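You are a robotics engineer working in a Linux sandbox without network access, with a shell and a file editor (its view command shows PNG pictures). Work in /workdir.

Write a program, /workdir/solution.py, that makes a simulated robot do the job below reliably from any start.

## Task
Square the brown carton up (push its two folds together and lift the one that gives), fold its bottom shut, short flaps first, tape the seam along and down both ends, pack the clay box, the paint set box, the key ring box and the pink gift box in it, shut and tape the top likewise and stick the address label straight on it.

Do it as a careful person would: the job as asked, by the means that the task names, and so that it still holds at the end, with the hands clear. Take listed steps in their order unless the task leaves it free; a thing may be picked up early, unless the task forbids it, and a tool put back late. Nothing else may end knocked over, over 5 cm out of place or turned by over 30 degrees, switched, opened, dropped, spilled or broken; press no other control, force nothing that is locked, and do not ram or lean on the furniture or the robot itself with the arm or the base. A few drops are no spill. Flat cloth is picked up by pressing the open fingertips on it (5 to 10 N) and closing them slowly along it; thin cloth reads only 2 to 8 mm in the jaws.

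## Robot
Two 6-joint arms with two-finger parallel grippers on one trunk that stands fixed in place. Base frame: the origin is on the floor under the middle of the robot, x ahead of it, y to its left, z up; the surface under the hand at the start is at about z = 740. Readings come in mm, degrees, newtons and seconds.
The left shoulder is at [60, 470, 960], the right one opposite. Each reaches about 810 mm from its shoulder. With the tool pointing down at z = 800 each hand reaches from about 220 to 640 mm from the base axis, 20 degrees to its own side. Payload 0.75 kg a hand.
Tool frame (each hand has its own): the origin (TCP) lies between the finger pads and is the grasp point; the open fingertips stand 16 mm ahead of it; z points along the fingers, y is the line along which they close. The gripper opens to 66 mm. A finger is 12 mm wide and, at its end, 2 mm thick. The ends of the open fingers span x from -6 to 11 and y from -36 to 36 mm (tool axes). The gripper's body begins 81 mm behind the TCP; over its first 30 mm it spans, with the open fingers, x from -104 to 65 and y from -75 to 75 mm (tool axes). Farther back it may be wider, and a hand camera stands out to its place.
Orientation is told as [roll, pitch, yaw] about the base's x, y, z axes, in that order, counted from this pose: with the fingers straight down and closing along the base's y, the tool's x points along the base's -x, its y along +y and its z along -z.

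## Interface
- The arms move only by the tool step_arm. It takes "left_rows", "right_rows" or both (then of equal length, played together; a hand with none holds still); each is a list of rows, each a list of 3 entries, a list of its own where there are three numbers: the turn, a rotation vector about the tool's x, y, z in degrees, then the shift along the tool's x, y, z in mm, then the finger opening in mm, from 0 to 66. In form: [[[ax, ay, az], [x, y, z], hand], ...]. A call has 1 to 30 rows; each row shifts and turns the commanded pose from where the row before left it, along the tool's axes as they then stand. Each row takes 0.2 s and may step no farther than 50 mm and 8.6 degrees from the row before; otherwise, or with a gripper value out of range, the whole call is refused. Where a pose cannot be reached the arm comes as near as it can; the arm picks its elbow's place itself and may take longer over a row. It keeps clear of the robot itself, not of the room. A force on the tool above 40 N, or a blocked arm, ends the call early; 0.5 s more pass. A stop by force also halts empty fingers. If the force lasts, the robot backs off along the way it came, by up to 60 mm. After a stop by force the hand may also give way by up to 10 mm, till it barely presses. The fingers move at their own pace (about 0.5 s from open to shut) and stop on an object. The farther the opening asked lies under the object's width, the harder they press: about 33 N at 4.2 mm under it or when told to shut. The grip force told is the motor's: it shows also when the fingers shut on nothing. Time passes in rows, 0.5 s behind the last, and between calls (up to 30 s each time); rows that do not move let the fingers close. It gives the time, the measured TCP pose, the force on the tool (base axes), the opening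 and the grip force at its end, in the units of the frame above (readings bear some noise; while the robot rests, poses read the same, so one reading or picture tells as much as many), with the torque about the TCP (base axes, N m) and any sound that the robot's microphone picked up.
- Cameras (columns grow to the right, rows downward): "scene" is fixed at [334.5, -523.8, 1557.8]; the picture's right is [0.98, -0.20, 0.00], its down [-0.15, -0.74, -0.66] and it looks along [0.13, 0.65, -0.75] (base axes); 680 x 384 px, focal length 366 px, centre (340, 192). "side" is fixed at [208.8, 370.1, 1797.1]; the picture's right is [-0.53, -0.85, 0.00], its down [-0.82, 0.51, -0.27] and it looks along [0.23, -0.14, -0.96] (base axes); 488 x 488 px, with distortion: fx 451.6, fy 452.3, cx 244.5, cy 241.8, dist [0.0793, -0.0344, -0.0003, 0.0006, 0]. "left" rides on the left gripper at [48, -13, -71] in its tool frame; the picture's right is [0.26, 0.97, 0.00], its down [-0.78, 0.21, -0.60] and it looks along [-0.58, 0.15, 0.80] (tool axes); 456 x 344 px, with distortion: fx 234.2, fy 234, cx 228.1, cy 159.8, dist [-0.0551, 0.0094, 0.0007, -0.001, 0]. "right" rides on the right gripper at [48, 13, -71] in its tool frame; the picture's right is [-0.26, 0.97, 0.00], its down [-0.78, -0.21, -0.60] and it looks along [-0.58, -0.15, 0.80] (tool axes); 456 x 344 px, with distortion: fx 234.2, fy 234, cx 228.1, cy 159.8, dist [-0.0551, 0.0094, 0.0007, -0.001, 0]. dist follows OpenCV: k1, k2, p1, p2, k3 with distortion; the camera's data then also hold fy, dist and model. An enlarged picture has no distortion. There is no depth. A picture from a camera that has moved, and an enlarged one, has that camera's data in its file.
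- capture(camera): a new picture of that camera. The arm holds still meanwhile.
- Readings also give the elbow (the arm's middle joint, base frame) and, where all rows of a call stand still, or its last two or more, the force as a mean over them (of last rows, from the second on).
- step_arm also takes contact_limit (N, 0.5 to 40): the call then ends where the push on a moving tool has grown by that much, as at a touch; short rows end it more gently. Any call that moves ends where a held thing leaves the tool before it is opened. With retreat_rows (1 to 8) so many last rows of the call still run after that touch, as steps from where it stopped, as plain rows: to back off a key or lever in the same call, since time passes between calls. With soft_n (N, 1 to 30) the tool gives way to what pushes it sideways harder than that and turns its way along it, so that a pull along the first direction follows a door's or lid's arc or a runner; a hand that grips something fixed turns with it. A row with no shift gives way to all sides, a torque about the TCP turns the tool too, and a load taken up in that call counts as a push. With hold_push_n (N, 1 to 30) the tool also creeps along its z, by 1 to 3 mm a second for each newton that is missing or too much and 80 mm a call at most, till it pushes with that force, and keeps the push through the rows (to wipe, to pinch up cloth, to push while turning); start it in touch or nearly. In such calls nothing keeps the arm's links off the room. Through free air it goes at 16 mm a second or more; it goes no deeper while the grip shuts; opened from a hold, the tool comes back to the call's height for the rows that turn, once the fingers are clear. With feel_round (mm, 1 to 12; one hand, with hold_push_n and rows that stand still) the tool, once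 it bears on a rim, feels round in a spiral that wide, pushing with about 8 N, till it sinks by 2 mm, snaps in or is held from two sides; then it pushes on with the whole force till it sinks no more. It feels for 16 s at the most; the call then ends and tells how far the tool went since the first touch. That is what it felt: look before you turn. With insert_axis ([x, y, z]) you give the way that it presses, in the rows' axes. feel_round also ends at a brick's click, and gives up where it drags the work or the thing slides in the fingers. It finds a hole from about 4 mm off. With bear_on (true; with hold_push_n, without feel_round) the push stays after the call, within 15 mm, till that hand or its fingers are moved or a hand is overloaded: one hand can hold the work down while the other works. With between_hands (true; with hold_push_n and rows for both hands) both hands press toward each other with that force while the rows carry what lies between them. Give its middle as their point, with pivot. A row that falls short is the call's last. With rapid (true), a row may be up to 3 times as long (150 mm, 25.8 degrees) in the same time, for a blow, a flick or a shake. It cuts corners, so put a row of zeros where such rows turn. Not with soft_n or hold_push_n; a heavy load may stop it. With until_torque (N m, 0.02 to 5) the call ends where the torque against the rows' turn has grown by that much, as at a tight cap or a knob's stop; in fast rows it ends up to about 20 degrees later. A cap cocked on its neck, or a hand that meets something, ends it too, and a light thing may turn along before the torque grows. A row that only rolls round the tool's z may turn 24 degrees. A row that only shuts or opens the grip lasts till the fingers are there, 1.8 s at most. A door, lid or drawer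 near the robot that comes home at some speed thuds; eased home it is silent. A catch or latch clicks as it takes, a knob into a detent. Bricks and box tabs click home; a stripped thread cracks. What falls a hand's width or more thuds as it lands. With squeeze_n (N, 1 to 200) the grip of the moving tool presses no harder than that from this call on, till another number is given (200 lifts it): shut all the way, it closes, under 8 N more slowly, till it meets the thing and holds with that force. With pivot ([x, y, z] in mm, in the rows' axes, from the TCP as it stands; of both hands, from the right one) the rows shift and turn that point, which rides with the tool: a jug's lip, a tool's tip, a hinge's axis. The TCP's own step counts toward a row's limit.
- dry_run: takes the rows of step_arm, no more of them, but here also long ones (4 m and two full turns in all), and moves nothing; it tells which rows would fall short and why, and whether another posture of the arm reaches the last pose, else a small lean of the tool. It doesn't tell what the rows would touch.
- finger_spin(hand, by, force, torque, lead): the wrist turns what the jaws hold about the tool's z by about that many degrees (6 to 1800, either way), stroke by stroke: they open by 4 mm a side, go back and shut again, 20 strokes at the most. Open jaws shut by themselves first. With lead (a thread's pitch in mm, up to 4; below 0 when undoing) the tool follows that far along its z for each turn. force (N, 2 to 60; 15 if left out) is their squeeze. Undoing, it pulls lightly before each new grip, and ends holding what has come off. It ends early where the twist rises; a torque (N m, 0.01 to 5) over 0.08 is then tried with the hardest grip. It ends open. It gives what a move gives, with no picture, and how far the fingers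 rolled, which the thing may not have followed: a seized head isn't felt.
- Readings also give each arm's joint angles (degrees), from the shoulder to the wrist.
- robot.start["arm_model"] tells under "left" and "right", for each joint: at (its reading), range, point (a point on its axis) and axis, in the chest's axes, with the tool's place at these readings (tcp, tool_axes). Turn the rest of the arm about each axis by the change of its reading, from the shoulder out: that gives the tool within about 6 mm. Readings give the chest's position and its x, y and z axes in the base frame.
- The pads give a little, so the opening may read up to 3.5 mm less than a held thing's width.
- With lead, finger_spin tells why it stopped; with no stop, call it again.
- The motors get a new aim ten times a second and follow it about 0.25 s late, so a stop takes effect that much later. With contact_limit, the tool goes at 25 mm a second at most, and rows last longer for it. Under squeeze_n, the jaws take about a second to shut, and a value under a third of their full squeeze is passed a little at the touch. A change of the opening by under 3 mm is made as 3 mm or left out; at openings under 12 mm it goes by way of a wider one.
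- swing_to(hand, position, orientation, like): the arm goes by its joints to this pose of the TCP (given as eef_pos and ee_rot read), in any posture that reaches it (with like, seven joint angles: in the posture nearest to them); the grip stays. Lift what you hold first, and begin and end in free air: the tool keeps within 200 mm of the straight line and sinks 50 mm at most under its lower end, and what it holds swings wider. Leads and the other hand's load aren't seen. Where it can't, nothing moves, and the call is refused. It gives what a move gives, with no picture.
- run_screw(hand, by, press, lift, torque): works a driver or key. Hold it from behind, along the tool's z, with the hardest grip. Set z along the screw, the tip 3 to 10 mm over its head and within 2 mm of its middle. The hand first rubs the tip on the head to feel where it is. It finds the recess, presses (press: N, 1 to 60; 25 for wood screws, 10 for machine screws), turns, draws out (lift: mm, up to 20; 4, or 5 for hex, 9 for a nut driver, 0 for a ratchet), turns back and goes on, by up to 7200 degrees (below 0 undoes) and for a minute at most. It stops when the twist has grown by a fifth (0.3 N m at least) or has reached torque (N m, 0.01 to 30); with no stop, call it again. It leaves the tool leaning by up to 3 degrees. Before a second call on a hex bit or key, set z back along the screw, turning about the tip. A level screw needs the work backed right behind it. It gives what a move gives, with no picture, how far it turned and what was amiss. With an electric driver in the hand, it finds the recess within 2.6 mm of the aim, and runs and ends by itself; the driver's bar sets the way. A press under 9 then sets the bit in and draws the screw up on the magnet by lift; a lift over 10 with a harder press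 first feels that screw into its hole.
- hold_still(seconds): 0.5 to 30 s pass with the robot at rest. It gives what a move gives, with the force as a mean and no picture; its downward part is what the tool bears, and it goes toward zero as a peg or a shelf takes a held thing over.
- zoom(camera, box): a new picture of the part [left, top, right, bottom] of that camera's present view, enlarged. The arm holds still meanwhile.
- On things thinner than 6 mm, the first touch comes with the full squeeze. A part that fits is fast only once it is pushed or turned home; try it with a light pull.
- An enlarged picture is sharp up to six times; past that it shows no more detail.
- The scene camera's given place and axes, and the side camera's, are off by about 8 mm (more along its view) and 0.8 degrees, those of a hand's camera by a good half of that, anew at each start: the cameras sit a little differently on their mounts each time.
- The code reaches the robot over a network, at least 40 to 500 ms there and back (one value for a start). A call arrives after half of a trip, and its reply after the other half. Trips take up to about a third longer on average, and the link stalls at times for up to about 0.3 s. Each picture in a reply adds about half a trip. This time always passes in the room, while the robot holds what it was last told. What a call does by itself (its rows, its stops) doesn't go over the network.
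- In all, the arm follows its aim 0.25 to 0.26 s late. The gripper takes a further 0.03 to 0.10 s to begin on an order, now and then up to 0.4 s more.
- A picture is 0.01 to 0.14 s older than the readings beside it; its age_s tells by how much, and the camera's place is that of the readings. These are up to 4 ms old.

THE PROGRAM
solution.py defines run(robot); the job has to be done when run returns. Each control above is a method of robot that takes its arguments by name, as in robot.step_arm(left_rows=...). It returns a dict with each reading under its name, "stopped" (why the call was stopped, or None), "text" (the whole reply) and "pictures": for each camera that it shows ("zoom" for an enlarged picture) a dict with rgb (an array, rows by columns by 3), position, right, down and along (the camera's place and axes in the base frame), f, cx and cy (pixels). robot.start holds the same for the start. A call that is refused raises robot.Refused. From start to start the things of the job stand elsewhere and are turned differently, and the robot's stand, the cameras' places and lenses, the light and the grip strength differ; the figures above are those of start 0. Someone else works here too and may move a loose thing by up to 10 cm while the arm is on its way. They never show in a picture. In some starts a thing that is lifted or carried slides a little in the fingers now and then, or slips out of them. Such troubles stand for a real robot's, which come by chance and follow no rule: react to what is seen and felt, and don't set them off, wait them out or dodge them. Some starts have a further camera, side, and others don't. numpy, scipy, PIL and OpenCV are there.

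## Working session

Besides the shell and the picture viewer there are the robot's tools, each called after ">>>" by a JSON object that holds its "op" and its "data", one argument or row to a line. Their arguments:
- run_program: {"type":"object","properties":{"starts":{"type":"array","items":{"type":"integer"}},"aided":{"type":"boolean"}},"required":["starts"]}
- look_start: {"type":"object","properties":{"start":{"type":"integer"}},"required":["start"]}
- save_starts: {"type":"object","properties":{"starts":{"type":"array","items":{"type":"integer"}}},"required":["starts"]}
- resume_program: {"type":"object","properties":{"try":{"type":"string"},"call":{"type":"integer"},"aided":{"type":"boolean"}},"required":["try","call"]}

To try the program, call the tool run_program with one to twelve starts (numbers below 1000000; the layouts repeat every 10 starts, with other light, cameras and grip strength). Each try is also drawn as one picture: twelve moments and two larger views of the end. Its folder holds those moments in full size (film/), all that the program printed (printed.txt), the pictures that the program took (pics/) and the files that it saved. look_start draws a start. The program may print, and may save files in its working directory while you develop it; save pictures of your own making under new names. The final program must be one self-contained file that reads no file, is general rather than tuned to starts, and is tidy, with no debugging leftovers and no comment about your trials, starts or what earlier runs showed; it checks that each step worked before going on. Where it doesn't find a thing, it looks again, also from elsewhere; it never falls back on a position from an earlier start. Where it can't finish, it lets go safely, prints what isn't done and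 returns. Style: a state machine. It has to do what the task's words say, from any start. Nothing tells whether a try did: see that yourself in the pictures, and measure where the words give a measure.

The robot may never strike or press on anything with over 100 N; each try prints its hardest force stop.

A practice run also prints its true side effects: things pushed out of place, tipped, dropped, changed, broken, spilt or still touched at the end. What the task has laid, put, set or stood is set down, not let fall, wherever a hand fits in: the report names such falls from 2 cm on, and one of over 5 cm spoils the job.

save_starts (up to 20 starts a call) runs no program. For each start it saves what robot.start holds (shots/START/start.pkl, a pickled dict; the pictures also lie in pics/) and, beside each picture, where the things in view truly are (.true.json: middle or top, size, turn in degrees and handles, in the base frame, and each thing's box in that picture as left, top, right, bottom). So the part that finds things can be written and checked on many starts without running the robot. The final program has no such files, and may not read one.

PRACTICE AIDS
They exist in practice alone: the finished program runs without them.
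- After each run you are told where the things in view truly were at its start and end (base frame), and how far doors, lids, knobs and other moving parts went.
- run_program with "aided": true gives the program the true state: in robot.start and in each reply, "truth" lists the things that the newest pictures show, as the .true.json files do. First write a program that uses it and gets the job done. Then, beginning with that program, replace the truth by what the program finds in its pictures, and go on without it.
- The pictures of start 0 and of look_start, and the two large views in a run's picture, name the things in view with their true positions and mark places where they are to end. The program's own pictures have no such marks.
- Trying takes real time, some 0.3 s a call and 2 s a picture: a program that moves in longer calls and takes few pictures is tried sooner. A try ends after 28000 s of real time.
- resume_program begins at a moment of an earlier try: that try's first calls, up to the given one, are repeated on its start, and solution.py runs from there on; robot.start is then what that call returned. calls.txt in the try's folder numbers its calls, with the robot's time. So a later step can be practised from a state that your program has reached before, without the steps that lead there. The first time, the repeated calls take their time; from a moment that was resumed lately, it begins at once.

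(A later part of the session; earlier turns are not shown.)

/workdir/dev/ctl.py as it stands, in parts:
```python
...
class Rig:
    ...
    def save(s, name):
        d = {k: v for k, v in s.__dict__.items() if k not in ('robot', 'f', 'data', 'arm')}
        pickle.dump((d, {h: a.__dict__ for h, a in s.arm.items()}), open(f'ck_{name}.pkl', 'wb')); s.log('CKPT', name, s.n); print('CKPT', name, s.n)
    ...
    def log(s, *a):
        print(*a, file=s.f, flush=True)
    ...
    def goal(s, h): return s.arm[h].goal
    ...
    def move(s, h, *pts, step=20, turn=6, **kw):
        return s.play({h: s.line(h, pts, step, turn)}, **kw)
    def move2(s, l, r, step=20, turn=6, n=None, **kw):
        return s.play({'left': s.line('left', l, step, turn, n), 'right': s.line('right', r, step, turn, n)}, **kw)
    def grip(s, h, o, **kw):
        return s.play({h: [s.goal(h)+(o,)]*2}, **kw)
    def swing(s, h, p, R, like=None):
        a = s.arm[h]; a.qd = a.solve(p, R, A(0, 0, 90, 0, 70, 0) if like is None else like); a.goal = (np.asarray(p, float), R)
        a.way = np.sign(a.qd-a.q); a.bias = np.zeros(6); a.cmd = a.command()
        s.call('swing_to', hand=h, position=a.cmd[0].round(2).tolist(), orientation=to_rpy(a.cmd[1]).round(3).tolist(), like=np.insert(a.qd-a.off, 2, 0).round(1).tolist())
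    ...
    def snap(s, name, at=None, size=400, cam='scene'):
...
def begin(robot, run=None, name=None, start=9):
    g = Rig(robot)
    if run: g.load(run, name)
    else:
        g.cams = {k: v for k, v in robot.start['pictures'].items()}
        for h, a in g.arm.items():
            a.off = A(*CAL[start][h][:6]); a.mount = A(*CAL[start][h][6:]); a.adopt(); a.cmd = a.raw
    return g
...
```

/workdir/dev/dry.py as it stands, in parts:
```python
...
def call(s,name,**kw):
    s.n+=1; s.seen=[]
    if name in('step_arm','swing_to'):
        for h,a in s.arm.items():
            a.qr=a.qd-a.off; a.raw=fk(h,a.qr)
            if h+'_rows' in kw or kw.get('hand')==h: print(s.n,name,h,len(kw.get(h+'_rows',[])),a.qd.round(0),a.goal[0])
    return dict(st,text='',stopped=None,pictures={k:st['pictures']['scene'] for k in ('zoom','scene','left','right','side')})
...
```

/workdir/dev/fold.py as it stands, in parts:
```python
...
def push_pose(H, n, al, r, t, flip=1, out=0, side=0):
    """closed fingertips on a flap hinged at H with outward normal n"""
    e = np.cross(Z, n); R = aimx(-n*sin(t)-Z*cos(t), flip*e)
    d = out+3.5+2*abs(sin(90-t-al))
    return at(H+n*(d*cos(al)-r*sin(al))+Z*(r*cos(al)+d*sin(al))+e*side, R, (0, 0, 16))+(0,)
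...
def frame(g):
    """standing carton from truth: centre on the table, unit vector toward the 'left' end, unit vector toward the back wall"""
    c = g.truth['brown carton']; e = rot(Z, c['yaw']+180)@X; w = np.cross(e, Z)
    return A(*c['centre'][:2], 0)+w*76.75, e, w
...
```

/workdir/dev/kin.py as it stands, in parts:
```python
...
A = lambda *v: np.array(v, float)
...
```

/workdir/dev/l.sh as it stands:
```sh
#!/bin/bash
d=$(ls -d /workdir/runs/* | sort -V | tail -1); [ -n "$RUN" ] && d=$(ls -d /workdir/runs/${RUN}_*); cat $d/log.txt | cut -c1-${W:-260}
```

```bash
cd /workdir/dev; cat t22.py t23.py t24.py; cat ../runs/037_start9/log.txt | tail -40
```

```text
def run(robot):
    g = begin(robot, '029', 'stand'); C = A(400, 40, 930)
    def look(n): g.rep(n); g.snap(n, C, 480, cam='side'); g.ang()
    P = A(379, 211, 908); RL = rot(Z, -15.7)@DOWN
    g.move('left', tip(P+Z*105, RL)+(30,), tip(P, RL), step=12); g.grip('left', 0); look('held')
    Q = A(400, 141.5, 908)
    g.move('left', tip(P+Z*10, RL), tip(Q+Z*10, RL), tip(Q, RL), step=8, turn=3); look('moved')
    g.save('held')
    H = A(400, -80, 913.5); n = -Y; w = X
    s = fork_pose(H, n, w, 0, out=14, side=15)
    g.swing('right', s[0]+Z*70-Y*30, s[1], like=A(50, 0, 100, 30, 70, 90))
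    g.move('right', s, fork_pose(H, n, w, 0, out=14), step=8); look('at')
    g.move('left', tip(Q, DOWN), turn=2)
    g.move('right', fork_pose(H, n, w, 0, out=2, side=-3), step=6); look('sq')
    last = 0
    for al in (25, 50, 75):
        g.move('right', *[fork_pose(H, n, w, a, out=-3, side=-3-min(a, 20)*.3) for a in np.arange(last+5, al+1, 5)]); look(f'a{al}'); last = al
    g.move('right', *[fork_pose(H, n, w, a, out=5, side=3) for a in np.arange(70, 20, -5)], fork_pose(H, n, w, 0, out=50, side=3)); look('back')
    g.save('first')
    fl = 1
    g.move('right', push_pose(H, n, 10, 50, 35, fl, out=50), push_pose(H, n, 30, 40, 35, fl)); look('on')
    last = 30
    for al in (90, 110, 130):
        g.move('right', *[push_pose(H, n, a, 40, np.interp(a, [90, 130], [35, 22]), fl, out=-2) for a in np.arange(last+5, al+1, 5)]); look(f'b{al}')
        g.move('right', *[push_pose(H, n, a, 40, 35, fl) for a in np.arange(al-5, 45, -5)]); look(f'r{al}'); last = 50
    g.save('free')
def run(robot):
    g = begin(robot, '035', 'free'); C = A(400, 40, 930)
    def look(n): g.rep(n); g.snap(n, C, 480, cam='side'); g.ang()
    O, e, w = frame(g)
    g.move('right', (g.goal('right')[0]+A(0, -40, 80),))
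    g.grip('left', 24); g.move('left', (g.goal('left')[0]+Z*50,), (g.goal('left')[0]+A(-20, 100, 130),))
    RR = aimx(-Z*cos(10)+e*sin(10), e); P = O-w*76.75-e*5+Z*914
    g.swing('right', *tip(P+Z*110-e*40, aimx(-Z*cos(25)+e*sin(25), e)), like=A(50, 0, 100, 30, 70, 120))
    g.move('right', tip(P+Z*100-e*40, aimx(-Z*cos(25)+e*sin(25), e))+(24,), tip(P+Z*60-e*10, aimx(-Z*cos(20)+e*sin(20), e)), tip(P, RR), step=12); g.grip('right', 0); look('held')
    H = O+e*110+Z*913.5
    g.move('left', push_pose(H, e, 0, 90, 40, 1, out=40), push_pose(H, e, 0, 45, 40, 1, out=6)); look('at')
    g.move('left', *[push_pose(H, e, a, np.interp(a, [0, 60], [45, 40]), np.interp(a, [0, 90, 140], [40, 35, 18]), 1, out=-3) for a in np.arange(5, 146, 5)]); look('in')
    g.move('left', *[push_pose(H, e, a, 40, np.interp(a, [0, 90, 140], [40, 35, 18]), 1) for a in np.arange(140, 40, -10)], push_pose(H, e, 20, 80, 40, 1, out=80)); look('out')
    g.save('shorts')
    O2 = A(410, 0, 0); T = rot(Z, 62)
    path = [tip(O+(O2-O)*k+rot(Z, 62*k)@(P-O)+Z*dz, rot(Z, 62*k)@RR) for k, dz in ((0, 10), (.25, 10), (.5, 10), (.75, 10), (1, 10), (1, 0))]
    g.move('right', *path, step=10, turn=3); g.grip('right', 24)
    g.move('right', (g.goal('right')[0]+Z*90,)); look('turned')
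    g.save('turned')
    g.log(frame(g)); O, e, w = O2, T@e, T@w
    def both(al, r=50, out=0, t=50): return [two_pose(O+s*w*75+Z*917, s*w, al, r, t, out, flip=1) for s in (1, -1)]
    def go(ws, **kw): g.move2([x[0] for x in ws], [x[1] for x in ws], **kw)
    g.move('right', (g.goal('right')[0]-w*80+Z*10,))
    s = both(0, 100, 40)
    g.swing('left', *s[0][:2], like=A(30, 0, 100, 30, 70, 0)); g.swing('right', *s[1][:2], like=A(30, 0, 100, 30, 70, 0))
    go([s, both(0, out=10)]); look('lat')
    last = 0
    for al in (40, 95):
        go([both(a, out=-6) for a in np.arange(last+5, al+1, 5)]); look(f'l{al}'); last = al
    g.save('longs')
    go([both(a) for a in np.arange(85, 20, -10)]); look('rel')
    g.save('rel')
def run(robot):
    g = begin(robot, '036', 'shorts'); C = A(400, 40, 930)
    def look(n): g.rep(n, 'left'); g.snap(n, C, 480, cam='side'); g.log([g.truth[k]['now'] for k in ('brown carton left bottom flap', 'brown carton right bottom flap', 'brown carton left wall')])
    O, e, w = frame(g); H = O+e*110+Z*913.5
    P = lambda a, out=0: push_pose(H, e, a, 50, np.interp(a, [0, 90, 120], [40, 35, 25]), 1, out=out)
    g.move('left', P(55))
    for a in (75, 90, 105, 120): g.move('left', P(a)); look(f'a{a}')
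    g.move('left', P(120, -12)); look('stop')
    g.call('hold_still', seconds=30); g.call('hold_still', seconds=30); look('held')
    for a in (105, 90, 75, 45): g.move('left', P(a)); look(f'r{a}')
    g.move('left', *[P(a, -8*(a > 100)) for a in (70, 95, 120, 95, 70, 50)*5]); look('cycled')
111 a75 l p [409.3 128.8 944.8] err [1.8 2.3 1.3] [0.2 0.2 0.2] F [-6.9  5.9  1.2] o 0.0
[65.6, 62.4, 87.3]
113 a90 l p [410.9 124.3 935.2] err [3.3 0.8 3.9] [-0.3 -0.1  0.3] F [0.2 1.2 3.9] o 0.0
[78.8, 62.4, 87.3]
115 a105 l p [410.5 123.4 923.4] err [2.9 0.6 4.2] [-0.7 -0.3  0.5] F [-6.   3.8  1.3] o 0.0
[95.3, 62.4, 87.4]
117 a120 l p [410.5 124.8 912.7] err [ 3.  -0.4  5.2] [-0.6 -0.2  0.6] F [-5.6  3.5  2.5] o 0.0
[109.7, 62.4, 87.4]
119 stop l p [408.5 128.1 901.9] err [ 1.2 -3.2  4.8] [-0.4 -0.4 -0.2] F [ 0.8 -1.4  7.4] o 0.0
[124.5, 62.4, 87.4]
122 held l p [407.9 129.2 897.2] err [ 0.5 -2.   0.1] [-0.2  0.1  0. ] F [-0.5 -0.5  3.5] o 0.0
[130.1, 62.4, 87.3]
124 r105 l p [407.9 123.1 920.4] err [0.3 0.3 1.3] [ 0.3  0.  -0. ] F [ 7.8 -6.7 -1.8] o 0.0
[105.9, 62.4, 87.3]
126 r90 l p [409.4 123.3 931.7] err [ 1.9 -0.2  0.4] [ 0.3 -0.3 -0.1] F [ 9.2 -7.3 -1.4] o 0.0
[105.6, 62.4, 87.3]
128 r75 l p [407.5 126.3 943.2] err [ 0.1 -0.2 -0.2] [ 0.2  0.1 -0.2] F [ 2.1 -2.8 -5. ] o 0.0
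[105.5, 62.4, 87.3]
130 r45 l p [407.6 139.9 964.4] err [ 0.4 -1.4  0.2] [ 0.3 -0.  -0.1] F [ 7.8 -6.5 -1.5] o 0.0
[105.4, 62.4, 87.3]
133 cycled l p [409.8 137.2 962.2] err [ 2.5 -0.8  1.1] [ 0.2 -0.3  0. ] F [ 8.5 -5.2 -1.9] o 0.0
[99.9, 62.4, 87.4]
```

```bash
cd /workdir/dev; cat t10.py t13.py t16.py t17.py gun.py; cat b.sh dry.py; cat ../shots/9/pics/*scene.true.json | head -c 5000
```

```text
def run(robot):
    g = begin(robot); C = A(430, 40, 800)
    # slide the carton toward the robot and to the left with two fingertips
    R0 = DOWN
    g.swing('left', *tip(A(430, 130, 800), R0)); g.swing('right', *tip(A(430, -80, 800), R0))
    g.move2([tip(A(430, 130, 747), R0)], [tip(A(430, -80, 750), R0)], step=8); g.rep('press')
    g.move2([tip(A(380, 190, 747), R0)], [tip(A(380, -20, 750), R0)], step=8); g.rep('slid')
    g.move2([tip(A(380, 190, 820), R0)], [tip(A(380, -20, 820), R0)], step=12)
    g.snap('slid', C, 520); g.ang()
    c = g.truth['brown carton']; G = rot(Z, c['yaw']+90); O = A(*c['centre'][:2], 0)
    RL = G@rot(X, -15)@DOWN; RR = G@rot(X, 15)@DOWN
    L = lambda y, z: at(O+G@A(0, y, z), RL, (0, 33, 16))
    Rr = lambda y, z: at(O+G@A(0, y, z), RR, (0, -33, 16))
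    g.move2([L(116, 800), L(116, 755)], [Rr(-266, 800), Rr(-266, 755)], step=12)
    g.move2([L(116, 740)], [Rr(-266, 747.5)], step=4); g.rep('down')
    g.snap('down', C, 520); g.ang()
    g.save('touch'); g.O, g.G = O, G
    for d in (8, 16, 24, 32, 40):
        ok = g.move2([L(116-d, 740+d*.05)], [Rr(-266+d, 747.5+d*.15)], step=3); g.rep(f'd{d}')
        g.snap(f'd{d}', C, 520); g.ang()
        if not ok or abs(g.truth['brown carton back wall']['now']) < 170: break
    g.snap('r', cam='right'); g.snap('l', cam='left')
def run(robot):
    g = begin(robot, '018', 'touch'); C = A(420, 60, 820)
    c = g.truth['brown carton']; G = rot(Z, c['yaw']+90); O = A(*c['centre'][:2], 0)
    L = lambda y, z, x=0, t=28: at(O+G@A(x, y, z), G@rot(X, -t)@DOWN, (0, -2, 16))+(0,)
    Rr = lambda y, z, x=0, t=15: at(O+G@A(x, y, z), G@rot(X, t)@DOWN, (0, -33, 16))
    def look(n): g.rep(n); g.snap(n, C, 600); g.ang()
    g.move('left', (g.goal('left')[0]+Z*30,), L(118, 775), L(118, 743), step=8)
    g.move2([L(116-8, 742.5)], [Rr(-266+8, 748.5)], step=3)
    g.move2([L(116-26, 743, -5)], [Rr(-266+26, 753, -6)], step=3); look('squeeze')
    def both(th):
        t = math.radians(th); sq = np.interp(th, [2, 15, 35, 60, 90], [26, 26, 18, 10, 6]); sh = -np.interp(th, [15, 90], [0, 60])
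        r = 150-np.interp(th, [10, 45], [0, 16])
        return (L(110-sq+sh, 743+sq*.08, -sq*.3, t=np.interp(th, [40, 90], [28, 44])),
                Rr(-110-r*math.cos(t)-3*math.sin(t)+sq+sh, 744+r*math.sin(t)+sq*.3, -sq*.4, t=np.interp(th, [8, 45, 90, 140], [15, 40, 45, 25])))
    for a, b in ((2, 15), (15, 35), (35, 60), (60, 90)):
        w = [both(t) for t in np.linspace(a, b, 11)[1:]]
        g.move2([x[0] for x in w], [x[1] for x in w], n=1); look(f'th{b}')
    g.save('sq')
    w = [both(t) for t in np.linspace(90, 104, 7)[1:]]
    g.move2([(x[0][0]+A(0, 3*i, 0), x[0][1]) for i, x in enumerate(w)], [x[1] for x in w], n=1); look('th104')
    g.move('left', (g.goal('left')[0]+A(0, 60, 70),), (g.goal('left')[0]+A(0, 140, 130),), step=12); look('leftoff')
    g.save('off')
    g.move('right', *[both(t)[1] for t in np.arange(108, 131, 4)], step=12); look('th130')
    g.move('right', *[both(t)[1] for t in np.arange(126, 70, -4)], step=12); look('back')
def run(robot):
    g = begin(robot, '021', 'off'); C = A(400, 100, 820)
    def look(n): g.rep(n, 'right'); g.snap(n, C, 600); g.ang(); g.log(g.truth['brown carton left wall'].get('now'), g.truth['brown carton right wall'].get('now'))
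    g.swing('left', A(300, 480, 1050), DOWN)
    def corner(th, dz=0, out=3, r=146):
        c = g.truth['brown carton']; G = rot(Z, c['yaw']+90); O = A(*c['centre'][:2], 0)
        t = math.radians(th); P = A(-6, -110-r*math.cos(t)-out*math.sin(t), 743.5+r*math.sin(t)-out*math.cos(t)+dz)
        return at(O+G@P, G@rot(X, 45)@DOWN, (0, -33, 16))+(66,)
    g.move('right', *[corner(t, np.interp(t, [104, 130, 150], [-12, -10, -6])) for t in np.linspace(106, 132, 7)], step=15); look('132')
    g.move('right', *[corner(t, -2) for t in np.linspace(128, 100, 8)], step=15); look('100')
    g.save('b100')
    for i in range(5):
        p, R = g.goal('right'); g.move('right', (p+A(0, -10, 3),), step=3); look('out')
    p, R = g.goal('right'); g.move('right', (p+A(0, -40, 50),), step=10); look('free')
    g.call('hold_still', seconds=15); look('later')
    g.save('free')
def run(robot):
    g = begin(robot, '027', 'free'); C = A(400, 60, 860)
    def look(n): g.rep(n, 'left'); g.snap(n, C, 620); g.ang()
    c = g.truth['brown carton']; G = rot(Z, c['yaw']+90); b = g.truth['brown carton back wall']
    P = A(*b['centre'])+G@A(-47, 0, 0)
    R0 = G@aimx(X, Y); R1 = rot(Y, 8)@R0
    g.swing('right', A(300, -350, 1050), DOWN)
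    g.swing('left', P-G@X*110+Z*100, R0, like=A(60, 0, 120, 80, 90, 0))
    g.move('left', tip(P-G@X*95+Z*5, R1)+(40,), tip(P, R1), tip(P, rot(Y, 5)@R0), step=12); look('in')
    g.grip('left', 0); look('shut')
    g.move('left', tip(P+A(-10, 20, 30), rot(Y, 5)@R0), step=8); look('lift')
    g.move('left', tip(A(400, 80, 980), rot(Y, 45)@R0), step=12, turn=4); look('45')
    g.move('left', tip(A(455, 80, 945), rot(Y, 90)@R0), step=12, turn=4); look('90')
    g.move('left', tip(A(455, 80, 912), rot(Y, 90)@R0), step=4); look('down')
    g.grip('left', 24); look('open')
    g.move('left', tip(A(455, 80, 945), rot(Y, 90)@R0), tip(A(455, 100, 1010), rot(X, -25)@rot(Y, 90)@R0), step=10); look('free')
    g.snap('s', C, 500, cam='side'); g.ang(); g.tr('carton')
    g.save('stand')
def gun_state(g, h='right'):
    """gun pose in the tool frame from truth, taking gy = tool y"""
    t = g.truth['red tape gun']; p, R = g.pose(h)
    v = R.T@(A(*t['centre'])-A(*t['handles'][0]))
    beta = 90-math.degrees(math.atan2(-v[0], v[2]))
    inpl = math.degrees(math.atan2(v[1], math.hypot(v[0], v[2])))-10.25
    Gt = rot(Y, -(90-beta))@aimx(-X, Z)
    Ot = R.T@(A(*t['centre'])-p) - Gt@A(-141.5, 50.5, 0)
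    g.log('    gun beta %.1f inplane %.1f' % (beta, inpl), 'tcp in gun', -Gt.T@Ot, 'open', g.r[h+'_opening'], 'torque', g.r[h+'_wrist_torque'], 'truth', t['centre'], t['handles'][0], t['tilt'])
    return Ot, Gt
def pick_gun(g, gx=-255, gz=-5, h='right'):
    t = g.truth['red tape gun']; G = rot(Z, t['yaw']); O = A(*t['centre']) - G@A(-141.5, 50.5, 0)
    R = G@DOWN; p = O+G@A(gx, 33.5, gz)
    g.swing(h, p+Z*90, R)
    g.move(h, (p, R), step=10); g.settle({h: (p, R)}, n=2); g.rep('at', h)
    g.grip(h, 0); g.log(g.r['right_grip_force'], g.r['right_opening'])
    g.snap('grip', cam='right'); gun_state(g)
    c = O+G@A(12, 33.5, -29); p0 = g.cmd[h][0]
    g.move(h, *[(c+rot(G[:,1], a)@(p0-c),) for a in range(5, 51, 5)], step=12)
    g.snap('arc', cam='right'); gun_state(g)
    g.move(h, (g.cmd[h][0]+Z*130,), step=10)
    g.snap('up', cam='right'); return gun_state(g)
#!/bin/bash
cd /workdir/dev; cat kin.py ctl.py geo.py "$@" > ../solution.py
"""kinematic dry run of solution.py with a perfect fake robot"""
import sys,pickle,os,shutil
os.makedirs('/tmp/dry',exist_ok=True); os.chdir('/tmp/dry'); open('log.txt','w')
exec(open('/workdir/solution.py').read())
st=pickle.load(open(f'/workdir/shots/{sys.argv[1] if len(sys.argv)>1 else 9}/start.pkl','rb'))
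st['truth']=sum([json.load(open(f))['things'] for f in glob.glob(f'/workdir/shots/{sys.argv[1] if len(sys.argv)>1 else 9}/pics/*.true.json')],[])
class Fake: start=st
def call(s,name,**kw):
    s.n+=1; s.seen=[]
    if name in('step_arm','swing_to'):
        for h,a in s.arm.items():
            a.qr=a.qd-a.off; a.raw=fk(h,a.qr)
            if h+'_rows' in kw or kw.get('hand')==h: print(s.n,name,h,len(kw.get(h+'_rows',[])),a.qd.round(0),a.goal[0])
    return dict(st,text='',stopped=None,pictures={k:st['pictures']['scene'] for k in ('zoom','scene','left','right','side')})
Rig.call=call; Rig.ang=lambda s:0
run(Fake)
{"time_s": 0.0, "things": [{"name": "brown carton", "centre": [430.0, 100.0, 742.0], "size": [220.0, 101.0, 4.0], "yaw": -90.0, "tilt": 0, "foot_top_z": [740.0, 743.0]}, {"name": "clay box", "centre": [344.0, 476.0, 765.0], "size": [100.0, 50.0, 32.0], "yaw": 67.0, "tilt": 0, "foot_top_z": [749.0, 781.0], "box": [402, 135, 446, 162]}, {"name": "brown carton inside", "top": [385.0, 100.0, 818.0], "size": [208.0, 138.0], "yaw": -90.0}, {"name": "paint set box", "centre": [415.0, 441.0, 763.0], "size": [105.0, 40.0, 28.0], "yaw": 60.0, "tilt": 0, "foot_top_z": [749.0, 777.0], "box": [411, 159, 456, 181]}, {"name": "key ring box", "centre": [487.0, 406.0, 761.0], "size": [62.0, 44.0, 24.0], "yaw": 70.0, "tilt": 0, "foot_top_z": [749.0, 773.0], "box": [428, 181, 460, 206]}, {"name": "pink gift box", "centre": [559.0, 371.0, 767.0], "size": [52.0, 48.0, 36.0], "yaw": 57.0, "tilt": 0, "foot_top_z": [749.0, 785.0], "box": [441, 204, 471, 231]}, {"name": "address label", "centre": [469.0, -250.0, 815.0], "size": [76.0, 114.0, 0.0], "yaw": -90.0, "tilt": 0, "foot_top_z": [814.0, 816.0], "box": [148, 299, 213, 371]}, {"name": "brown carton back bottom flap", "centre": [341.0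, -50.0, 751.0], "handles": [[311.0, -86.0, 751.0]], "moves": "turns", "axis": [0.0, -1.0, 0.0], "pivot": [379.0, -50.0, 751.0], "now": 0.0, "shut_open": [90.0, 0.0], "box": [198, 217, 299, 288]}, {"name": "brown carton back wall", "centre": [430.0, -50.0, 751.0], "moves": "turns", "axis": [-1.0, 0.0, 0.0], "pivot": [430.0, -160.0, 749.0], "now": 178.0, "shut_open": [90.0, 0.0], "box": [211, 237, 327, 326]}, {"name": "brown carton front bottom flap", "centre": [341.0, 100.0, 742.0], "handles": [[311.0, 136.0, 742.0]], "moves": "turns", "axis": [0.0, 1.0, 0.0], "pivot": [379.0, 100.0, 742.0], "now": 0.0, "shut_open": [90.0, 0.0], "box": [284, 191, 333, 238]}, {"name": "brown carton left bottom flap", "centre": [345.0, 135.0, 748.0], "handles": [[315.0, 111.0, 749.0]], "moves": "turns", "axis": [0.0, -1.0, 0.03], "pivot": [383.0, 135.0, 748.0], "now": 0.0, "shut_open": [90.0, 0.0], "box": [285, 191, 352, 237]}, {"name": "order ware board", "centre": [449.0, 419.0, 744.0], "size": [200.0, 330.0, 9.0], "yaw": 64.0, "tilt": 0, "foot_top_z": [740.0, 749.0], "box": [381, 138, 500, 247]}, {"name": "brown carton left wall", "centre": [430.0, 135.0, 748.0], "moves": "turns", "axis": [-1.0, 0.0, 0.0], "pivot": [430.0, 60.0, 749.0], "now": 2.0, "shut_open": [90.0, 0.0], "box": [302, 209, 379, 266]}, {"name": "door lever", "centre": [89.0, 671.0, 1021.0], "handles": [[58.0, 593.0, 1022.0]], "moves": "turns", "axis": [0.0, -1.0, 0.0], "pivot": [128.0, 651.0, 1020.0], "now": -0.0, "shut_open": [0.0, 40.0], "box": [381, 0, 422, 10]}, {"name": "brown carton back top flap", "centre": [519.0, -50.0, 751.0], "handles": [[549.0, -50.0, 751.0]], "moves": "turns", "axis": [0.0, 1.0, 0.0], "pivot": [481.0, -50.0, 751.0], "now": 0.0, "shut_open": [90.0, 0.0], "box": [236, 269, 346, 355]}, {"name":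 "brown carton front top flap", "centre": [519.0, 100.0, 742.0], "handles": [[549.0, 100.0, 742.0]], "moves": "turns", "axis": [0.0, -1.0, 0.0], "pivot": [481.0, 100.0, 742.0], "now": 0.0, "shut_open": [90.0, 0.0], "box": [320, 257, 401, 313]}]}
```

```bash
cd /workdir/dev
cat > t25.py <<'E'
def run(robot):
    g = begin(robot, '036', 'shorts'); C = A(400, 40, 930)
    def look(n): g.snap(n, C, 480, cam='side'); g.log(n, 't', g.r['time_s'], 'real %.0f' % (time.time()-t0), [g.truth['brown carton '+k]['now'] for k in ('left bottom flap', 'right bottom flap', 'front bottom flap', 'back bottom flap', 'left wall') if 'brown carton '+k in g.truth])
    t0 = time.time(); look('start')
    O, e, w = frame(g)
    g.grip('right', 24); g.move('right', (g.goal('right')[0]+Z*100,))
    P = lambda s, a, r=50, out=0: push_pose(O+s*e*110+Z*913.5, s*e, a, r, np.interp(a, [0, 90, 120], [40, 35, 25]), 1, out=out)
    g.move('right', (g.goal('right')[0]-e*120+Z*10,))
    g.swing('right', *P(-1, 20, 90, 50)[:2], like=A(50, 0, 100, 30, 70, 90)); g.grip('right', 0)
    def go(*al): g.move2([P(1, a) for a in al], [P(-1, a) for a in al])
    go(40)
    for i in range(4):
        go(60, 80, 100, 120); look('in'); g.call('hold_still', seconds=10); look('held'); go(105, 90, 75, 55); look('rest')
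        g.save(f'c{i}')
    g.call('hold_still', seconds=30); look('later')
E
./b.sh fold.py t25.py; python3 dry.py 9 | tail -30
```

```text
111 step_arm right 2 [ 59.  39.  56.   6.  77. 146.] [330.4  26.2 929.8]
112 step_arm right 5 [ 59.  43.  29.   6.  99. 148.] [ 330.4   26.2 1029.8]
113 step_arm right 7 [ 51.  16.  74.   7.  83. 138.] [ 332.5  -93.7 1039.8]
114 swing_to right 0 [  36.   16.   83.   36.   61. -157.] [ 411.2  -86.1 1029.2]
115 step_arm right 2 [  36.   16.   83.   36.   61. -157.] [ 411.2  -86.1 1029.2]
116 step_arm left 5 [ 30.  12. 100.  41.  53.  10.] [407.2 145.  967. ]
116 step_arm right 5 [  41.   25.   81.   36.   53. -156.] [410.3 -36.3 967. ]
117 step_arm left 5 [37. 21. 95. 25. 51. 24.] [407.5 125.2 907.5]
117 step_arm right 5 [  46.   35.   71.   21.   57. -143.] [410.  -16.5 907.5]
121 step_arm left 4 [32. 14. 99. 40. 52. 12.] [407.3 135.  957.9]
121 step_arm right 4 [  43.   27.   79.   34.   53. -154.] [410.1 -26.4 957.9]
CKPT c0 122
123 step_arm left 5 [37. 21. 95. 25. 51. 24.] [407.5 125.2 907.5]
123 step_arm right 5 [  46.   35.   71.   21.   57. -143.] [410.  -16.5 907.5]
127 step_arm left 4 [32. 14. 99. 40. 52. 12.] [407.3 135.  957.9]
127 step_arm right 4 [  43.   27.   79.   34.   53. -154.] [410.1 -26.4 957.9]
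CKPT c1 128
129 step_arm left 5 [37. 21. 95. 25. 51. 24.] [407.5 125.2 907.5]
129 step_arm right 5 [  46.   35.   71.   21.   57. -143.] [410.  -16.5 907.5]
133 step_arm left 4 [32. 14. 99. 40. 52. 12.] [407.3 135.  957.9]
133 step_arm right 4 [  43.   27.   79.   34.   53. -154.] [410.1 -26.4 957.9]
CKPT c2 134
135 step_arm left 5 [37. 21. 95. 25. 51. 24.] [407.5 125.2 907.5]
135 step_arm right 5 [  46.   35.   71.   21.   57. -143.] [410.  -16.5 907.5]
139 step_arm left 4 [32. 14. 99. 40. 52. 12.] [407.3 135.  957.9]
139 step_arm right 4 [  43.   27.   79.   34.   53. -154.] [410.1 -26.4 957.9]
CKPT c3 140
```

```bash
cd /workdir/dev; sed -i 's/\[40, 35, 25\]), 1, out=out)/[40, 35, 25]), s, out=out)/; s/like=A(50, 0, 100, 30, 70, 90)/like=A(50, 0, 100, 30, 70, 30)/' t25.py; ./b.sh fold.py t25.py
```

```text
(no output)
```

>>> {"op": "resume_program", "data": {
  "try": "runs/036_start9",
  "call": 109,
  "aided": true
}}

```text
start 9: the program ran to its end; ended at 279 s after 33 calls; force stops 0; side effects: none; picture: runs/038_start9/film.png
truly, at the start (base frame, mm): brown carton middle [430.0, 100.0, 742.0], turned -90.0 degrees; clay box middle [344.0, 476.0, 765.0], turned 67.0 degrees; brown carton inside top [385.0, 100.0, 818.0], turned -90.0 degrees; paint set box middle [415.0, 441.0, 763.0], turned 60.0 degrees; key ring box middle [487.0, 406.0, 761.0], turned 70.0 degrees; pink gift box middle [559.0, 371.0, 767.0], turned 57.0 degrees; address label middle [469.0, -250.0, 815.0], turned -90.0 degrees; brown carton back bottom flap middle [341.0, -50.0, 751.0], turned to 0.0 degrees (shut 90.0, open 0.0); brown carton back wall middle [430.0, -50.0, 751.0], turned to 178.0 degrees (shut 90.0, open 0.0); brown carton front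 bottom flap middle [341.0, 100.0, 742.0], turned to 0.0 degrees (shut 90.0, open 0.0); brown carton left bottom flap middle [345.0, 135.0, 748.0], turned to 0.0 degrees (shut 90.0, open 0.0); order ware board middle [449.0, 419.0, 744.0], turned 64.0 degrees; brown carton left wall middle [430.0, 135.0, 748.0], turned to 2.0 degrees (shut 90.0, open 0.0); door lever middle [89.0, 671.0, 1021.0], turned to -0.0 degrees (shut 0.0, open 40.0); brown carton back top flap middle [519.0, -50.0, 751.0], turned to 0.0 degrees (shut 90.0, open 0.0); brown carton front top flap middle [519.0, 100.0, 742.0], turned to 0.0 degrees (shut 90.0, open 0.0)
truly, at the end (base frame, mm): brown carton middle [336.0, 54.0, 866.0], turned -89.0 degrees; clay box middle [344.0, 476.0, 765.0], turned 67.0 degrees; brown carton inside top [412.0, 55.0, 911.0], turned -89.0 degrees; paint set box middle [415.0, 441.0, 763.0], turned 60.0 degrees; key ring box middle [487.0, 406.0, 761.0], turned 70.0 degrees; pink gift box middle [559.0, 371.0, 767.0], turned 57.0 degrees; address label middle [469.0, -250.0, 815.0], turned -90.0 degrees; brown carton right bottom flap middle [415.0, -26.0, 931.0], turned to 62.6 degrees (shut 90.0, open 0.0); brown carton left bottom flap middle [410.0, 129.0, 930.0], turned to 64.4 degrees (shut 90.0, open 0.0); brown carton left wall middle [411.0, 164.0, 866.0], turned to 87.3 degrees (shut 90.0, open 0.0); brown carton right wall middle [415.0, -60.0, 866.0], turned to 87.3 degrees (shut 90.0, open 0.0); brown carton front bottom flap middle [335.0, 54.0, 955.0], turned to -0.8 degrees (shut 90.0, open 0.0); brown carton back bottom flap middle [490.0, 50.0, 955.0], turned to -1.4 degrees (shut 90.0, open 0.0); brown carton back wall middle [489.0, 50.0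, 866.0], turned to 92.7 degrees (shut 90.0, open 0.0); brown carton right top flap middle [414.0, -60.0, 782.0], turned to -0.0 degrees (shut 90.0, open 0.0); brown carton left top flap middle [411.0, 164.0, 782.0], turned to 0.0 degrees (shut 90.0, open 0.0)
truly, parts that move: brown carton back bottom flap turns from 90 (shut) to 0 (open) degrees: 0 at the start, -1.5 to 0 on the way, -1.4 at the end; brown carton back wall turns from 90 (shut) to 0 (open) degrees: 178 at the start, 92.5 to 178 on the way, 92.7 at the end; brown carton front bottom flap turns from 90 (shut) to 0 (open) degrees: 0 at the start, -0.8 to 0 on the way, -0.8 at the end; brown carton left bottom flap turns from 90 (shut) to 0 (open) degrees: 0 at the start, 0 to 112.3 on the way, 64.4 at the end; brown carton left wall turns from 90 (shut) to 0 (open) degrees: 2 at the start, 2 to 87.5 on the way, 87.3 at the end; door lever turns from 0 (shut) to 40 (open) degrees: -0 at the start, -0 to -0 on the way, -0 at the end; brown carton back top flap turns from 90 (shut) to 0 (open) degrees: 0 at the start, 0 to 0 on the way, 0 at the end; brown carton front top flap turns from 90 (shut) to 0 (open) degrees: 0 at the start, 0 to 1.8 on the way, 1.6 at the end
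CKPT c0 122
CKPT c1 128
CKPT c2 134
CKPT c3 140
```

```bash
cd /workdir/dev; ./l.sh
```

```text
start t 180.5 real 1 [62.2, 62.4, -0.4, -1.5, 87.4]
in t 192.5 real 9 [111.4, 110.6, -0.6, -1.5, 87.4]
held t 203.3 real 17 [111.4, 110.4, -0.6, -1.5, 87.4]
rest t 204.9 real 19 [63.6, 62.5, -0.6, -1.5, 87.3]
CKPT c0 122
in t 206.8 real 21 [112.3, 110.8, -0.7, -1.5, 87.5]
held t 217.7 real 30 [112.2, 110.8, -0.7, -1.4, 87.5]
rest t 219.3 real 32 [64.4, 62.5, -0.7, -1.4, 87.4]
CKPT c1 128
in t 221.1 real 34 [111.6, 110.1, -0.8, -1.5, 87.5]
held t 231.9 real 42 [111.6, 110.1, -0.8, -1.5, 87.5]
rest t 233.6 real 44 [64.4, 62.5, -0.8, -1.5, 87.4]
CKPT c2 134
in t 235.4 real 46 [110.8, 111.1, -0.8, -1.5, 87.5]
held t 246.2 real 54 [110.8, 111.1, -0.8, -1.4, 87.5]
rest t 247.8 real 56 [64.4, 62.6, -0.8, -1.4, 87.3]
CKPT c3 140
later t 278.6 real 71 [64.4, 62.6, -0.8, -1.4, 87.3]
```

```bash
cd /workdir/runs; grep -v "^[0-9]* .* [lr] p" 035_start9/log.txt | tail -32; echo; grep -v "^[0-9]* .* [lr] p" 036_start9/log.txt; cd ../dev; python3 - <<'E'
import glob,cv2,numpy as np
fs=sorted(glob.glob('/workdir/runs/037_start9/s0*.jpg'))
print(fs)
ims=[cv2.resize(cv2.imread(f),(400,400)) for f in fs[3:11]]
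cv2.imwrite('/workdir/pics/m.png',np.vstack([np.hstack(ims[:4]),np.hstack(ims[4:8])]))
E
```

```text
    T [304.0, 121.0, 867.0] yaw -90.0 tilt 90 Bbf=0 Btf=0 Bw=105 fbf=0 ftf=1 lbf=0 ltf=0 lw=74 rbf=0
    T [327.0, 52.0, 868.0] yaw -90.0 tilt 90 Bbf=0 Btf=0 Bw=105 fbf=0 ftf=1 lbf=0 ltf=0 lw=74 rbf=0
CKPT held 68
    T [327.0, 52.0, 867.0] yaw -90.0 tilt 90 Bbf=0 Bw=105 fbf=0 ftf=1 lbf=0 ltf=0 lw=74 rbf=0 rw=74
    T [322.0, 34.0, 866.0] yaw -91.0 tilt 90 Bbf=0 Bw=91 fbf=0 lbf=0 ltf=0 lw=88 rbf=0 rtf=0 rw=88
    T [325.0, 35.0, 867.0] yaw -90.0 tilt 90 Bbf=0 Bw=91 fbf=0 lbf=0 ltf=0 lw=89 rbf=11 rtf=0 rw=89
    T [328.0, 34.0, 867.0] yaw -89.0 tilt 90 Bbf=0 Bw=91 fbf=0 lbf=0 ltf=0 lw=89 rbf=22 rtf=0 rw=89
    T [329.0, 34.0, 866.0] yaw -88.0 tilt 90 Bbf=0 Bw=91 fbf=0 lbf=0 ltf=0 lw=89 rbf=50 rtf=0 rw=89
    T [324.0, 34.0, 866.0] yaw -90.0 tilt 90 Bbf=1 Bw=90 fbf=0 ftf=0 lbf=0 ltf=0 lw=89 rbf=23 rw=89
CKPT first 82
    T [325.0, 34.0, 866.0] yaw -90.0 tilt 90 Bbf=1 Bw=90 fbf=0 lbf=0 ltf=0 lw=89 rbf=25 rtf=0 rw=89
    T [329.0, 34.0, 866.0] yaw -88.0 tilt 90 Bbf=-1 Bw=92 fbf=0 lbf=0 ltf=0 lw=87 rbf=75 rtf=0 rw=87
    T [327.0, 34.0, 866.0] yaw -88.0 tilt 90 Bbf=-1 Bw=92 fbf=0 lbf=0 ltf=0 lw=88 rbf=45 rtf=0 rw=88
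    T [329.0, 34.0, 866.0] yaw -88.0 tilt 90 Bbf=-1 Bw=92 fbf=0 lbf=0 ltf=0 lw=87 rbf=98 rtf=0 rw=87
    T [329.0, 34.0, 866.0] yaw -88.0 tilt 90 Bbf=-1 Bw=92 fbf=0 lbf=0 ltf=0 lw=87 rbf=50 rtf=0 rw=87
    T [330.0, 34.0, 866.0] yaw -87.0 tilt 90 Bbf=-1 Bw=92 fbf=0 lbf=0 ltf=0 lw=87 rbf=119 rtf=0 rw=87
    T [330.0, 34.0, 866.0] yaw -87.0 tilt 90 Bbf=-1 Bw=92 fbf=0 lbf=0 ltf=0 lw=87 rbf=62 rtf=0 rw=87
CKPT free 96

    T [327.0, 54.0, 866.0] yaw -86.0 tilt 90 Bbf=-1 Bw=93 fbf=0 ftf=0 lbf=-1 lw=86 rbf=66 rtf=0 rw=86
    T [327.0, 55.0, 866.0] yaw -86.0 tilt 90 Bbf=-1 Bw=93 fbf=0 ftf=0 lbf=5 ltf=0 lw=86 rbf=66 rw=86
    T [332.0, 53.0, 866.0] yaw -89.0 tilt 90 Bbf=-1 Bw=92 fbf=0 ftf=2 lbf=119 ltf=0 lw=87 rbf=62 rw=87
    T [332.0, 53.0, 866.0] yaw -89.0 tilt 90 Bbf=-1 Bw=92 fbf=0 ftf=1 lbf=62 lw=87 rbf=62 rtf=0 rw=87
CKPT shorts 109
    T [361.0, -59.0, 866.0] yaw -25.0 tilt 90 Bbf=-1 Bw=92 fbf=0 ftf=1 lbf=62 lw=87 rbf=62 rtf=0 rw=87
CKPT turned 113
(array([393.4,  10.6,   0. ]), array([-0.9,  0.4,  0. ]), array([ 0.4,  0.9, -0. ]))
    T [361.0, -59.0, 866.0] yaw -25.0 tilt 90 Bbf=-1 Btf=0 Bw=92 fbf=0 ftf=1 lbf=62 lw=87 rbf=62 rw=87
    T [376.0, -38.0, 866.0] yaw -24.0 tilt 90 Bbf=5 Btf=3 Bw=90 fbf=5 ftf=0 lbf=62 lw=89 rbf=62 rw=89
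  STOPPED 121 stopped in row 3 (left hand): the arm was blocked (hand on something outside); the commanded pose is now the measured one
  NOTE 121 stops so far: 1
    T [377.0, -34.0, 866.0] yaw -24.0 tilt 90 Bbf=3 Btf=1 Bw=91 fbf=2 ftf=0 lbf=62 lw=89 rbf=62 rw=89
CKPT longs 122
  STOPPED 123 stopped in row 6 (left hand): the arm was blocked (hand on something outside); the commanded pose is now the measured one
  NOTE 123 stops so far: 2
    T [378.0, -23.0, 867.0] yaw -25.0 tilt 90 Bbf=1 Btf=0 Bw=92 fbf=1 ftf=1 lbf=62 lw=87 rbf=62 rw=87
CKPT rel 124
['/workdir/runs/037_start9/s001_a75.jpg', '/workdir/runs/037_start9/s002_a90.jpg', '/workdir/runs/037_start9/s003_a105.jpg', '/workdir/runs/037_start9/s004_a120.jpg', '/workdir/runs/037_start9/s005_stop.jpg', '/workdir/runs/037_start9/s006_held.jpg', '/workdir/runs/037_start9/s007_r105.jpg', '/workdir/runs/037_start9/s008_r90.jpg', '/workdir/runs/037_start9/s009_r75.jpg', '/workdir/runs/037_start9/s010_r45.jpg', '/workdir/runs/037_start9/s011_cycled.jpg']
```

View /workdir/pics/m.png

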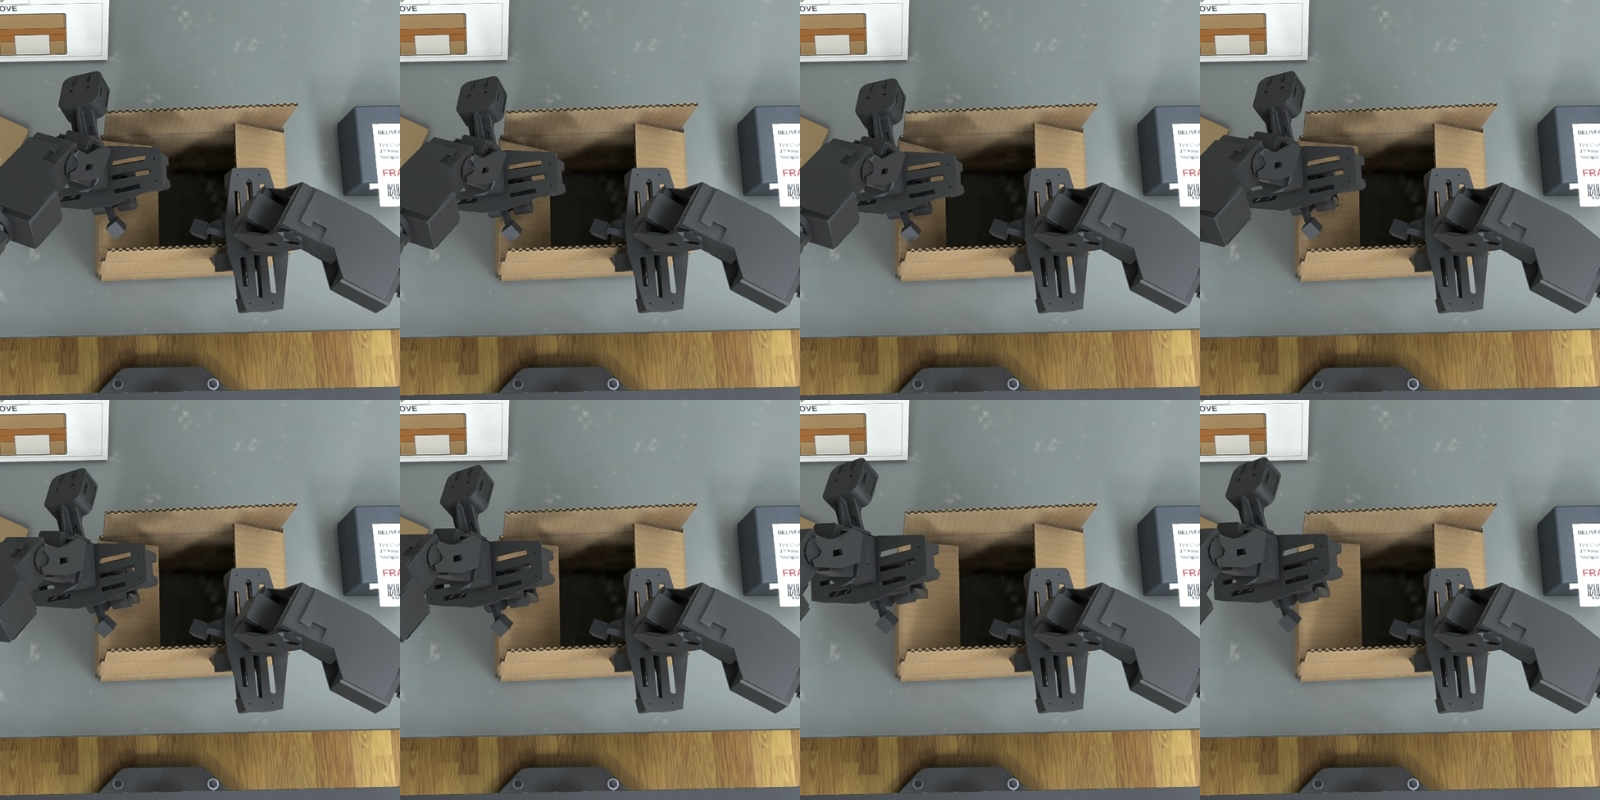

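```bash
cd /workdir/dev
cat > t26.py <<'E'
def run(robot):
    g = begin(robot, '038', 'c0'); C = A(400, 40, 930)
    def look(n): g.snap(n, C, 480, cam='side'); g.log(n, 't', g.r['time_s'], [g.truth['brown carton '+k]['now'] for k in ('left bottom flap', 'right bottom flap', 'front bottom flap', 'back bottom flap', 'left wall') if 'brown carton '+k in g.truth], g.arm['left'].force, g.arm['right'].force)
    look('start')
    O, e, w = frame(g)
    P = lambda s, a, r=50, out=0: push_pose(O+s*e*110+Z*913.5, s*e, a, r, np.interp(a, [0, 90, 120, 145], [40, 35, 25, 15]), s, out=out)
    def go(*al): g.move2([P(1, a) for a in al], [P(-1, a) for a in al])
    for top, hold in ((132, 0), (140, 0), (150, 0), (140, 30)):
        go(60, 80, 100, 120, top); look(f'in{top}')
        if hold: g.call('hold_still', seconds=hold); look('held')
        go(120, 105, 90, 75, 55); look('rest')
    g.save('end')
E
./b.sh fold.py t26.py
```

```text
(no output)
```

>>> {"op": "resume_program", "data": {
  "try": "runs/038_start9",
  "call": 122,
  "aided": true
}}

```text
start 9: the program ran to its end; ended at 253 s after 19 calls; force stops 0; side effects: none; picture: runs/039_start9/film.png
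truly, at the start (base frame, mm): brown carton middle [430.0, 100.0, 742.0], turned -90.0 degrees; clay box middle [344.0, 476.0, 765.0], turned 67.0 degrees; brown carton inside top [385.0, 100.0, 818.0], turned -90.0 degrees; paint set box middle [415.0, 441.0, 763.0], turned 60.0 degrees; key ring box middle [487.0, 406.0, 761.0], turned 70.0 degrees; pink gift box middle [559.0, 371.0, 767.0], turned 57.0 degrees; address label middle [469.0, -250.0, 815.0], turned -90.0 degrees; brown carton back bottom flap middle [341.0, -50.0, 751.0], turned to 0.0 degrees (shut 90.0, open 0.0); brown carton back wall middle [430.0, -50.0, 751.0], turned to 178.0 degrees (shut 90.0, open 0.0); brown carton front bottom flap middle [341.0, 100.0, 742.0], turned to 0.0 degrees (shut 90.0, open 0.0); brown carton left bottom flap middle [345.0, 135.0, 748.0], turned to 0.0 degrees (shut 90.0, open 0.0); order ware board middle [449.0, 419.0, 744.0], turned 64.0 degrees; brown carton left wall middle [430.0, 135.0, 748.0], turned to 2.0 degrees (shut 90.0, open 0.0); door lever middle [89.0, 671.0, 1021.0], turned to -0.0 degrees (shut 0.0, open 40.0); brown carton back top flap middle [519.0, -50.0, 751.0], turned to 0.0 degrees (shut 90.0, open 0.0); brown carton front top flap middle [519.0, 100.0, 742.0], turned to 0.0 degrees (shut 90.0, open 0.0)
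truly, at the end (base frame, mm): brown carton middle [334.0, 54.0, 866.0], turned -89.0 degrees; clay box middle [344.0, 476.0, 765.0], turned 67.0 degrees; brown carton inside top [411.0, 56.0, 911.0], turned -89.0 degrees; paint set box middle [415.0, 441.0, 763.0], turned 60.0 degrees; key ring box middle [487.0, 406.0, 761.0], turned 70.0 degrees; pink gift box middle [559.0, 371.0, 767.0], turned 57.0 degrees; address label middle [469.0, -250.0, 815.0], turned -90.0 degrees; brown carton right bottom flap middle [414.0, -22.0, 923.0], turned to 75.7 degrees (shut 90.0, open 0.0); brown carton left bottom flap middle [407.0, 128.0, 922.0], turned to 76.8 degrees (shut 90.0, open 0.0); brown carton right wall middle [414.0, -59.0, 866.0], turned to 87.4 degrees (shut 90.0, open 0.0); brown carton left wall middle [408.0, 165.0, 866.0], turned to 87.4 degrees (shut 90.0, open 0.0); brown carton back bottom flap middle [488.0, 52.0, 955.0], turned to -1.0 degrees (shut 90.0, open 0.0); brown carton front bottom flap middle [333.0, 54.0, 955.0], turned to -0.9 degrees (shut 90.0, open 0.0); brown carton back wall middle [488.0, 52.0, 866.0], turned to 92.6 degrees (shut 90.0, open 0.0); brown carton right top flap middle [413.0, -59.0, 782.0], turned to -0.0 degrees (shut 90.0, open 0.0); brown carton left top flap middle [408.0, 165.0, 782.0], turned to -0.0 degrees (shut 90.0, open 0.0)
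truly, parts that move: brown carton back bottom flap turns from 90 (shut) to 0 (open) degrees: 0 at the start, -1.5 to 0 on the way, -1 at the end; brown carton back wall turns from 90 (shut) to 0 (open) degrees: 178 at the start, 92.5 to 178 on the way, 92.6 at the end; brown carton front bottom flap turns from 90 (shut) to 0 (open) degrees: 0 at the start, -1 to 0 on the way, -0.9 at the end; brown carton left bottom flap turns from 90 (shut) to 0 (open) degrees: 0 at the start, 0 to 140.7 on the way, 76.8 at the end; brown carton left wall turns from 90 (shut) to 0 (open) degrees: 2 at the start, 2 to 87.5 on the way, 87.4 at the end; door lever turns from 0 (shut) to 40 (open) degrees: -0 at the start, -0 to -0 on the way, -0 at the end; brown carton back top flap turns from 90 (shut) to 0 (open) degrees: 0 at the start, 0 to 0 on the way, 0 at the end; brown carton front top flap turns from 90 (shut) to 0 (open) degrees: 0 at the start, 0 to 1.8 on the way, 1.6 at the end
CKPT end 141
```

```bash
cd /workdir/dev; ./l.sh
```

```text
start t 204.9 [63.6, 62.5, -0.6, -1.5, 87.3] [ 8.8 -5.4 -1.6] [ 9.6 11.  -1.4]
in132 t 207.2 [122.8, 120.5, -1.0, -1.5, 87.5] [-5.9  4.3  2.9] [-6.2 -7.   2. ]
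rest t 209.0 [66.7, 65.3, -1.0, -1.5, 87.4] [ 8.4 -5.5 -1.4] [ 9.3 10.3 -0.3]
in140 t 211.3 [131.8, 127.1, -1.0, -1.5, 87.5] [-6.8  4.6  3.1] [-7.6 -7.4  1. ]
rest t 213.3 [71.3, 69.4, -1.0, -1.5, 87.3] [ 8.8 -6.2 -0.9] [ 9.8 10.3 -2. ]
in150 t 215.7 [140.7, 135.8, -0.9, -1.1, 87.4] [-6.   2.7  2.9] [-7.5 -9.3  2.9]
rest t 217.7 [76.1, 74.0, -0.9, -1.1, 87.4] [ 9.8 -6.2 -2.3] [ 9.7  9.  -0.9]
in140 t 219.9 [132.1, 129.2, -0.9, -1.1, 87.5] [-6.   4.2  2.7] [-6.9 -8.6  0.6]
held t 250.8 [132.2, 129.4, -0.9, -1.1, 87.4] [-2.2  1.   3.2] [-3.4 -3.6  2.3]
rest t 252.8 [76.8, 75.7, -0.9, -1.0, 87.4] [ 8.7 -5.1 -1.2] [ 9.7 10.6 -2. ]
CKPT end 141
```

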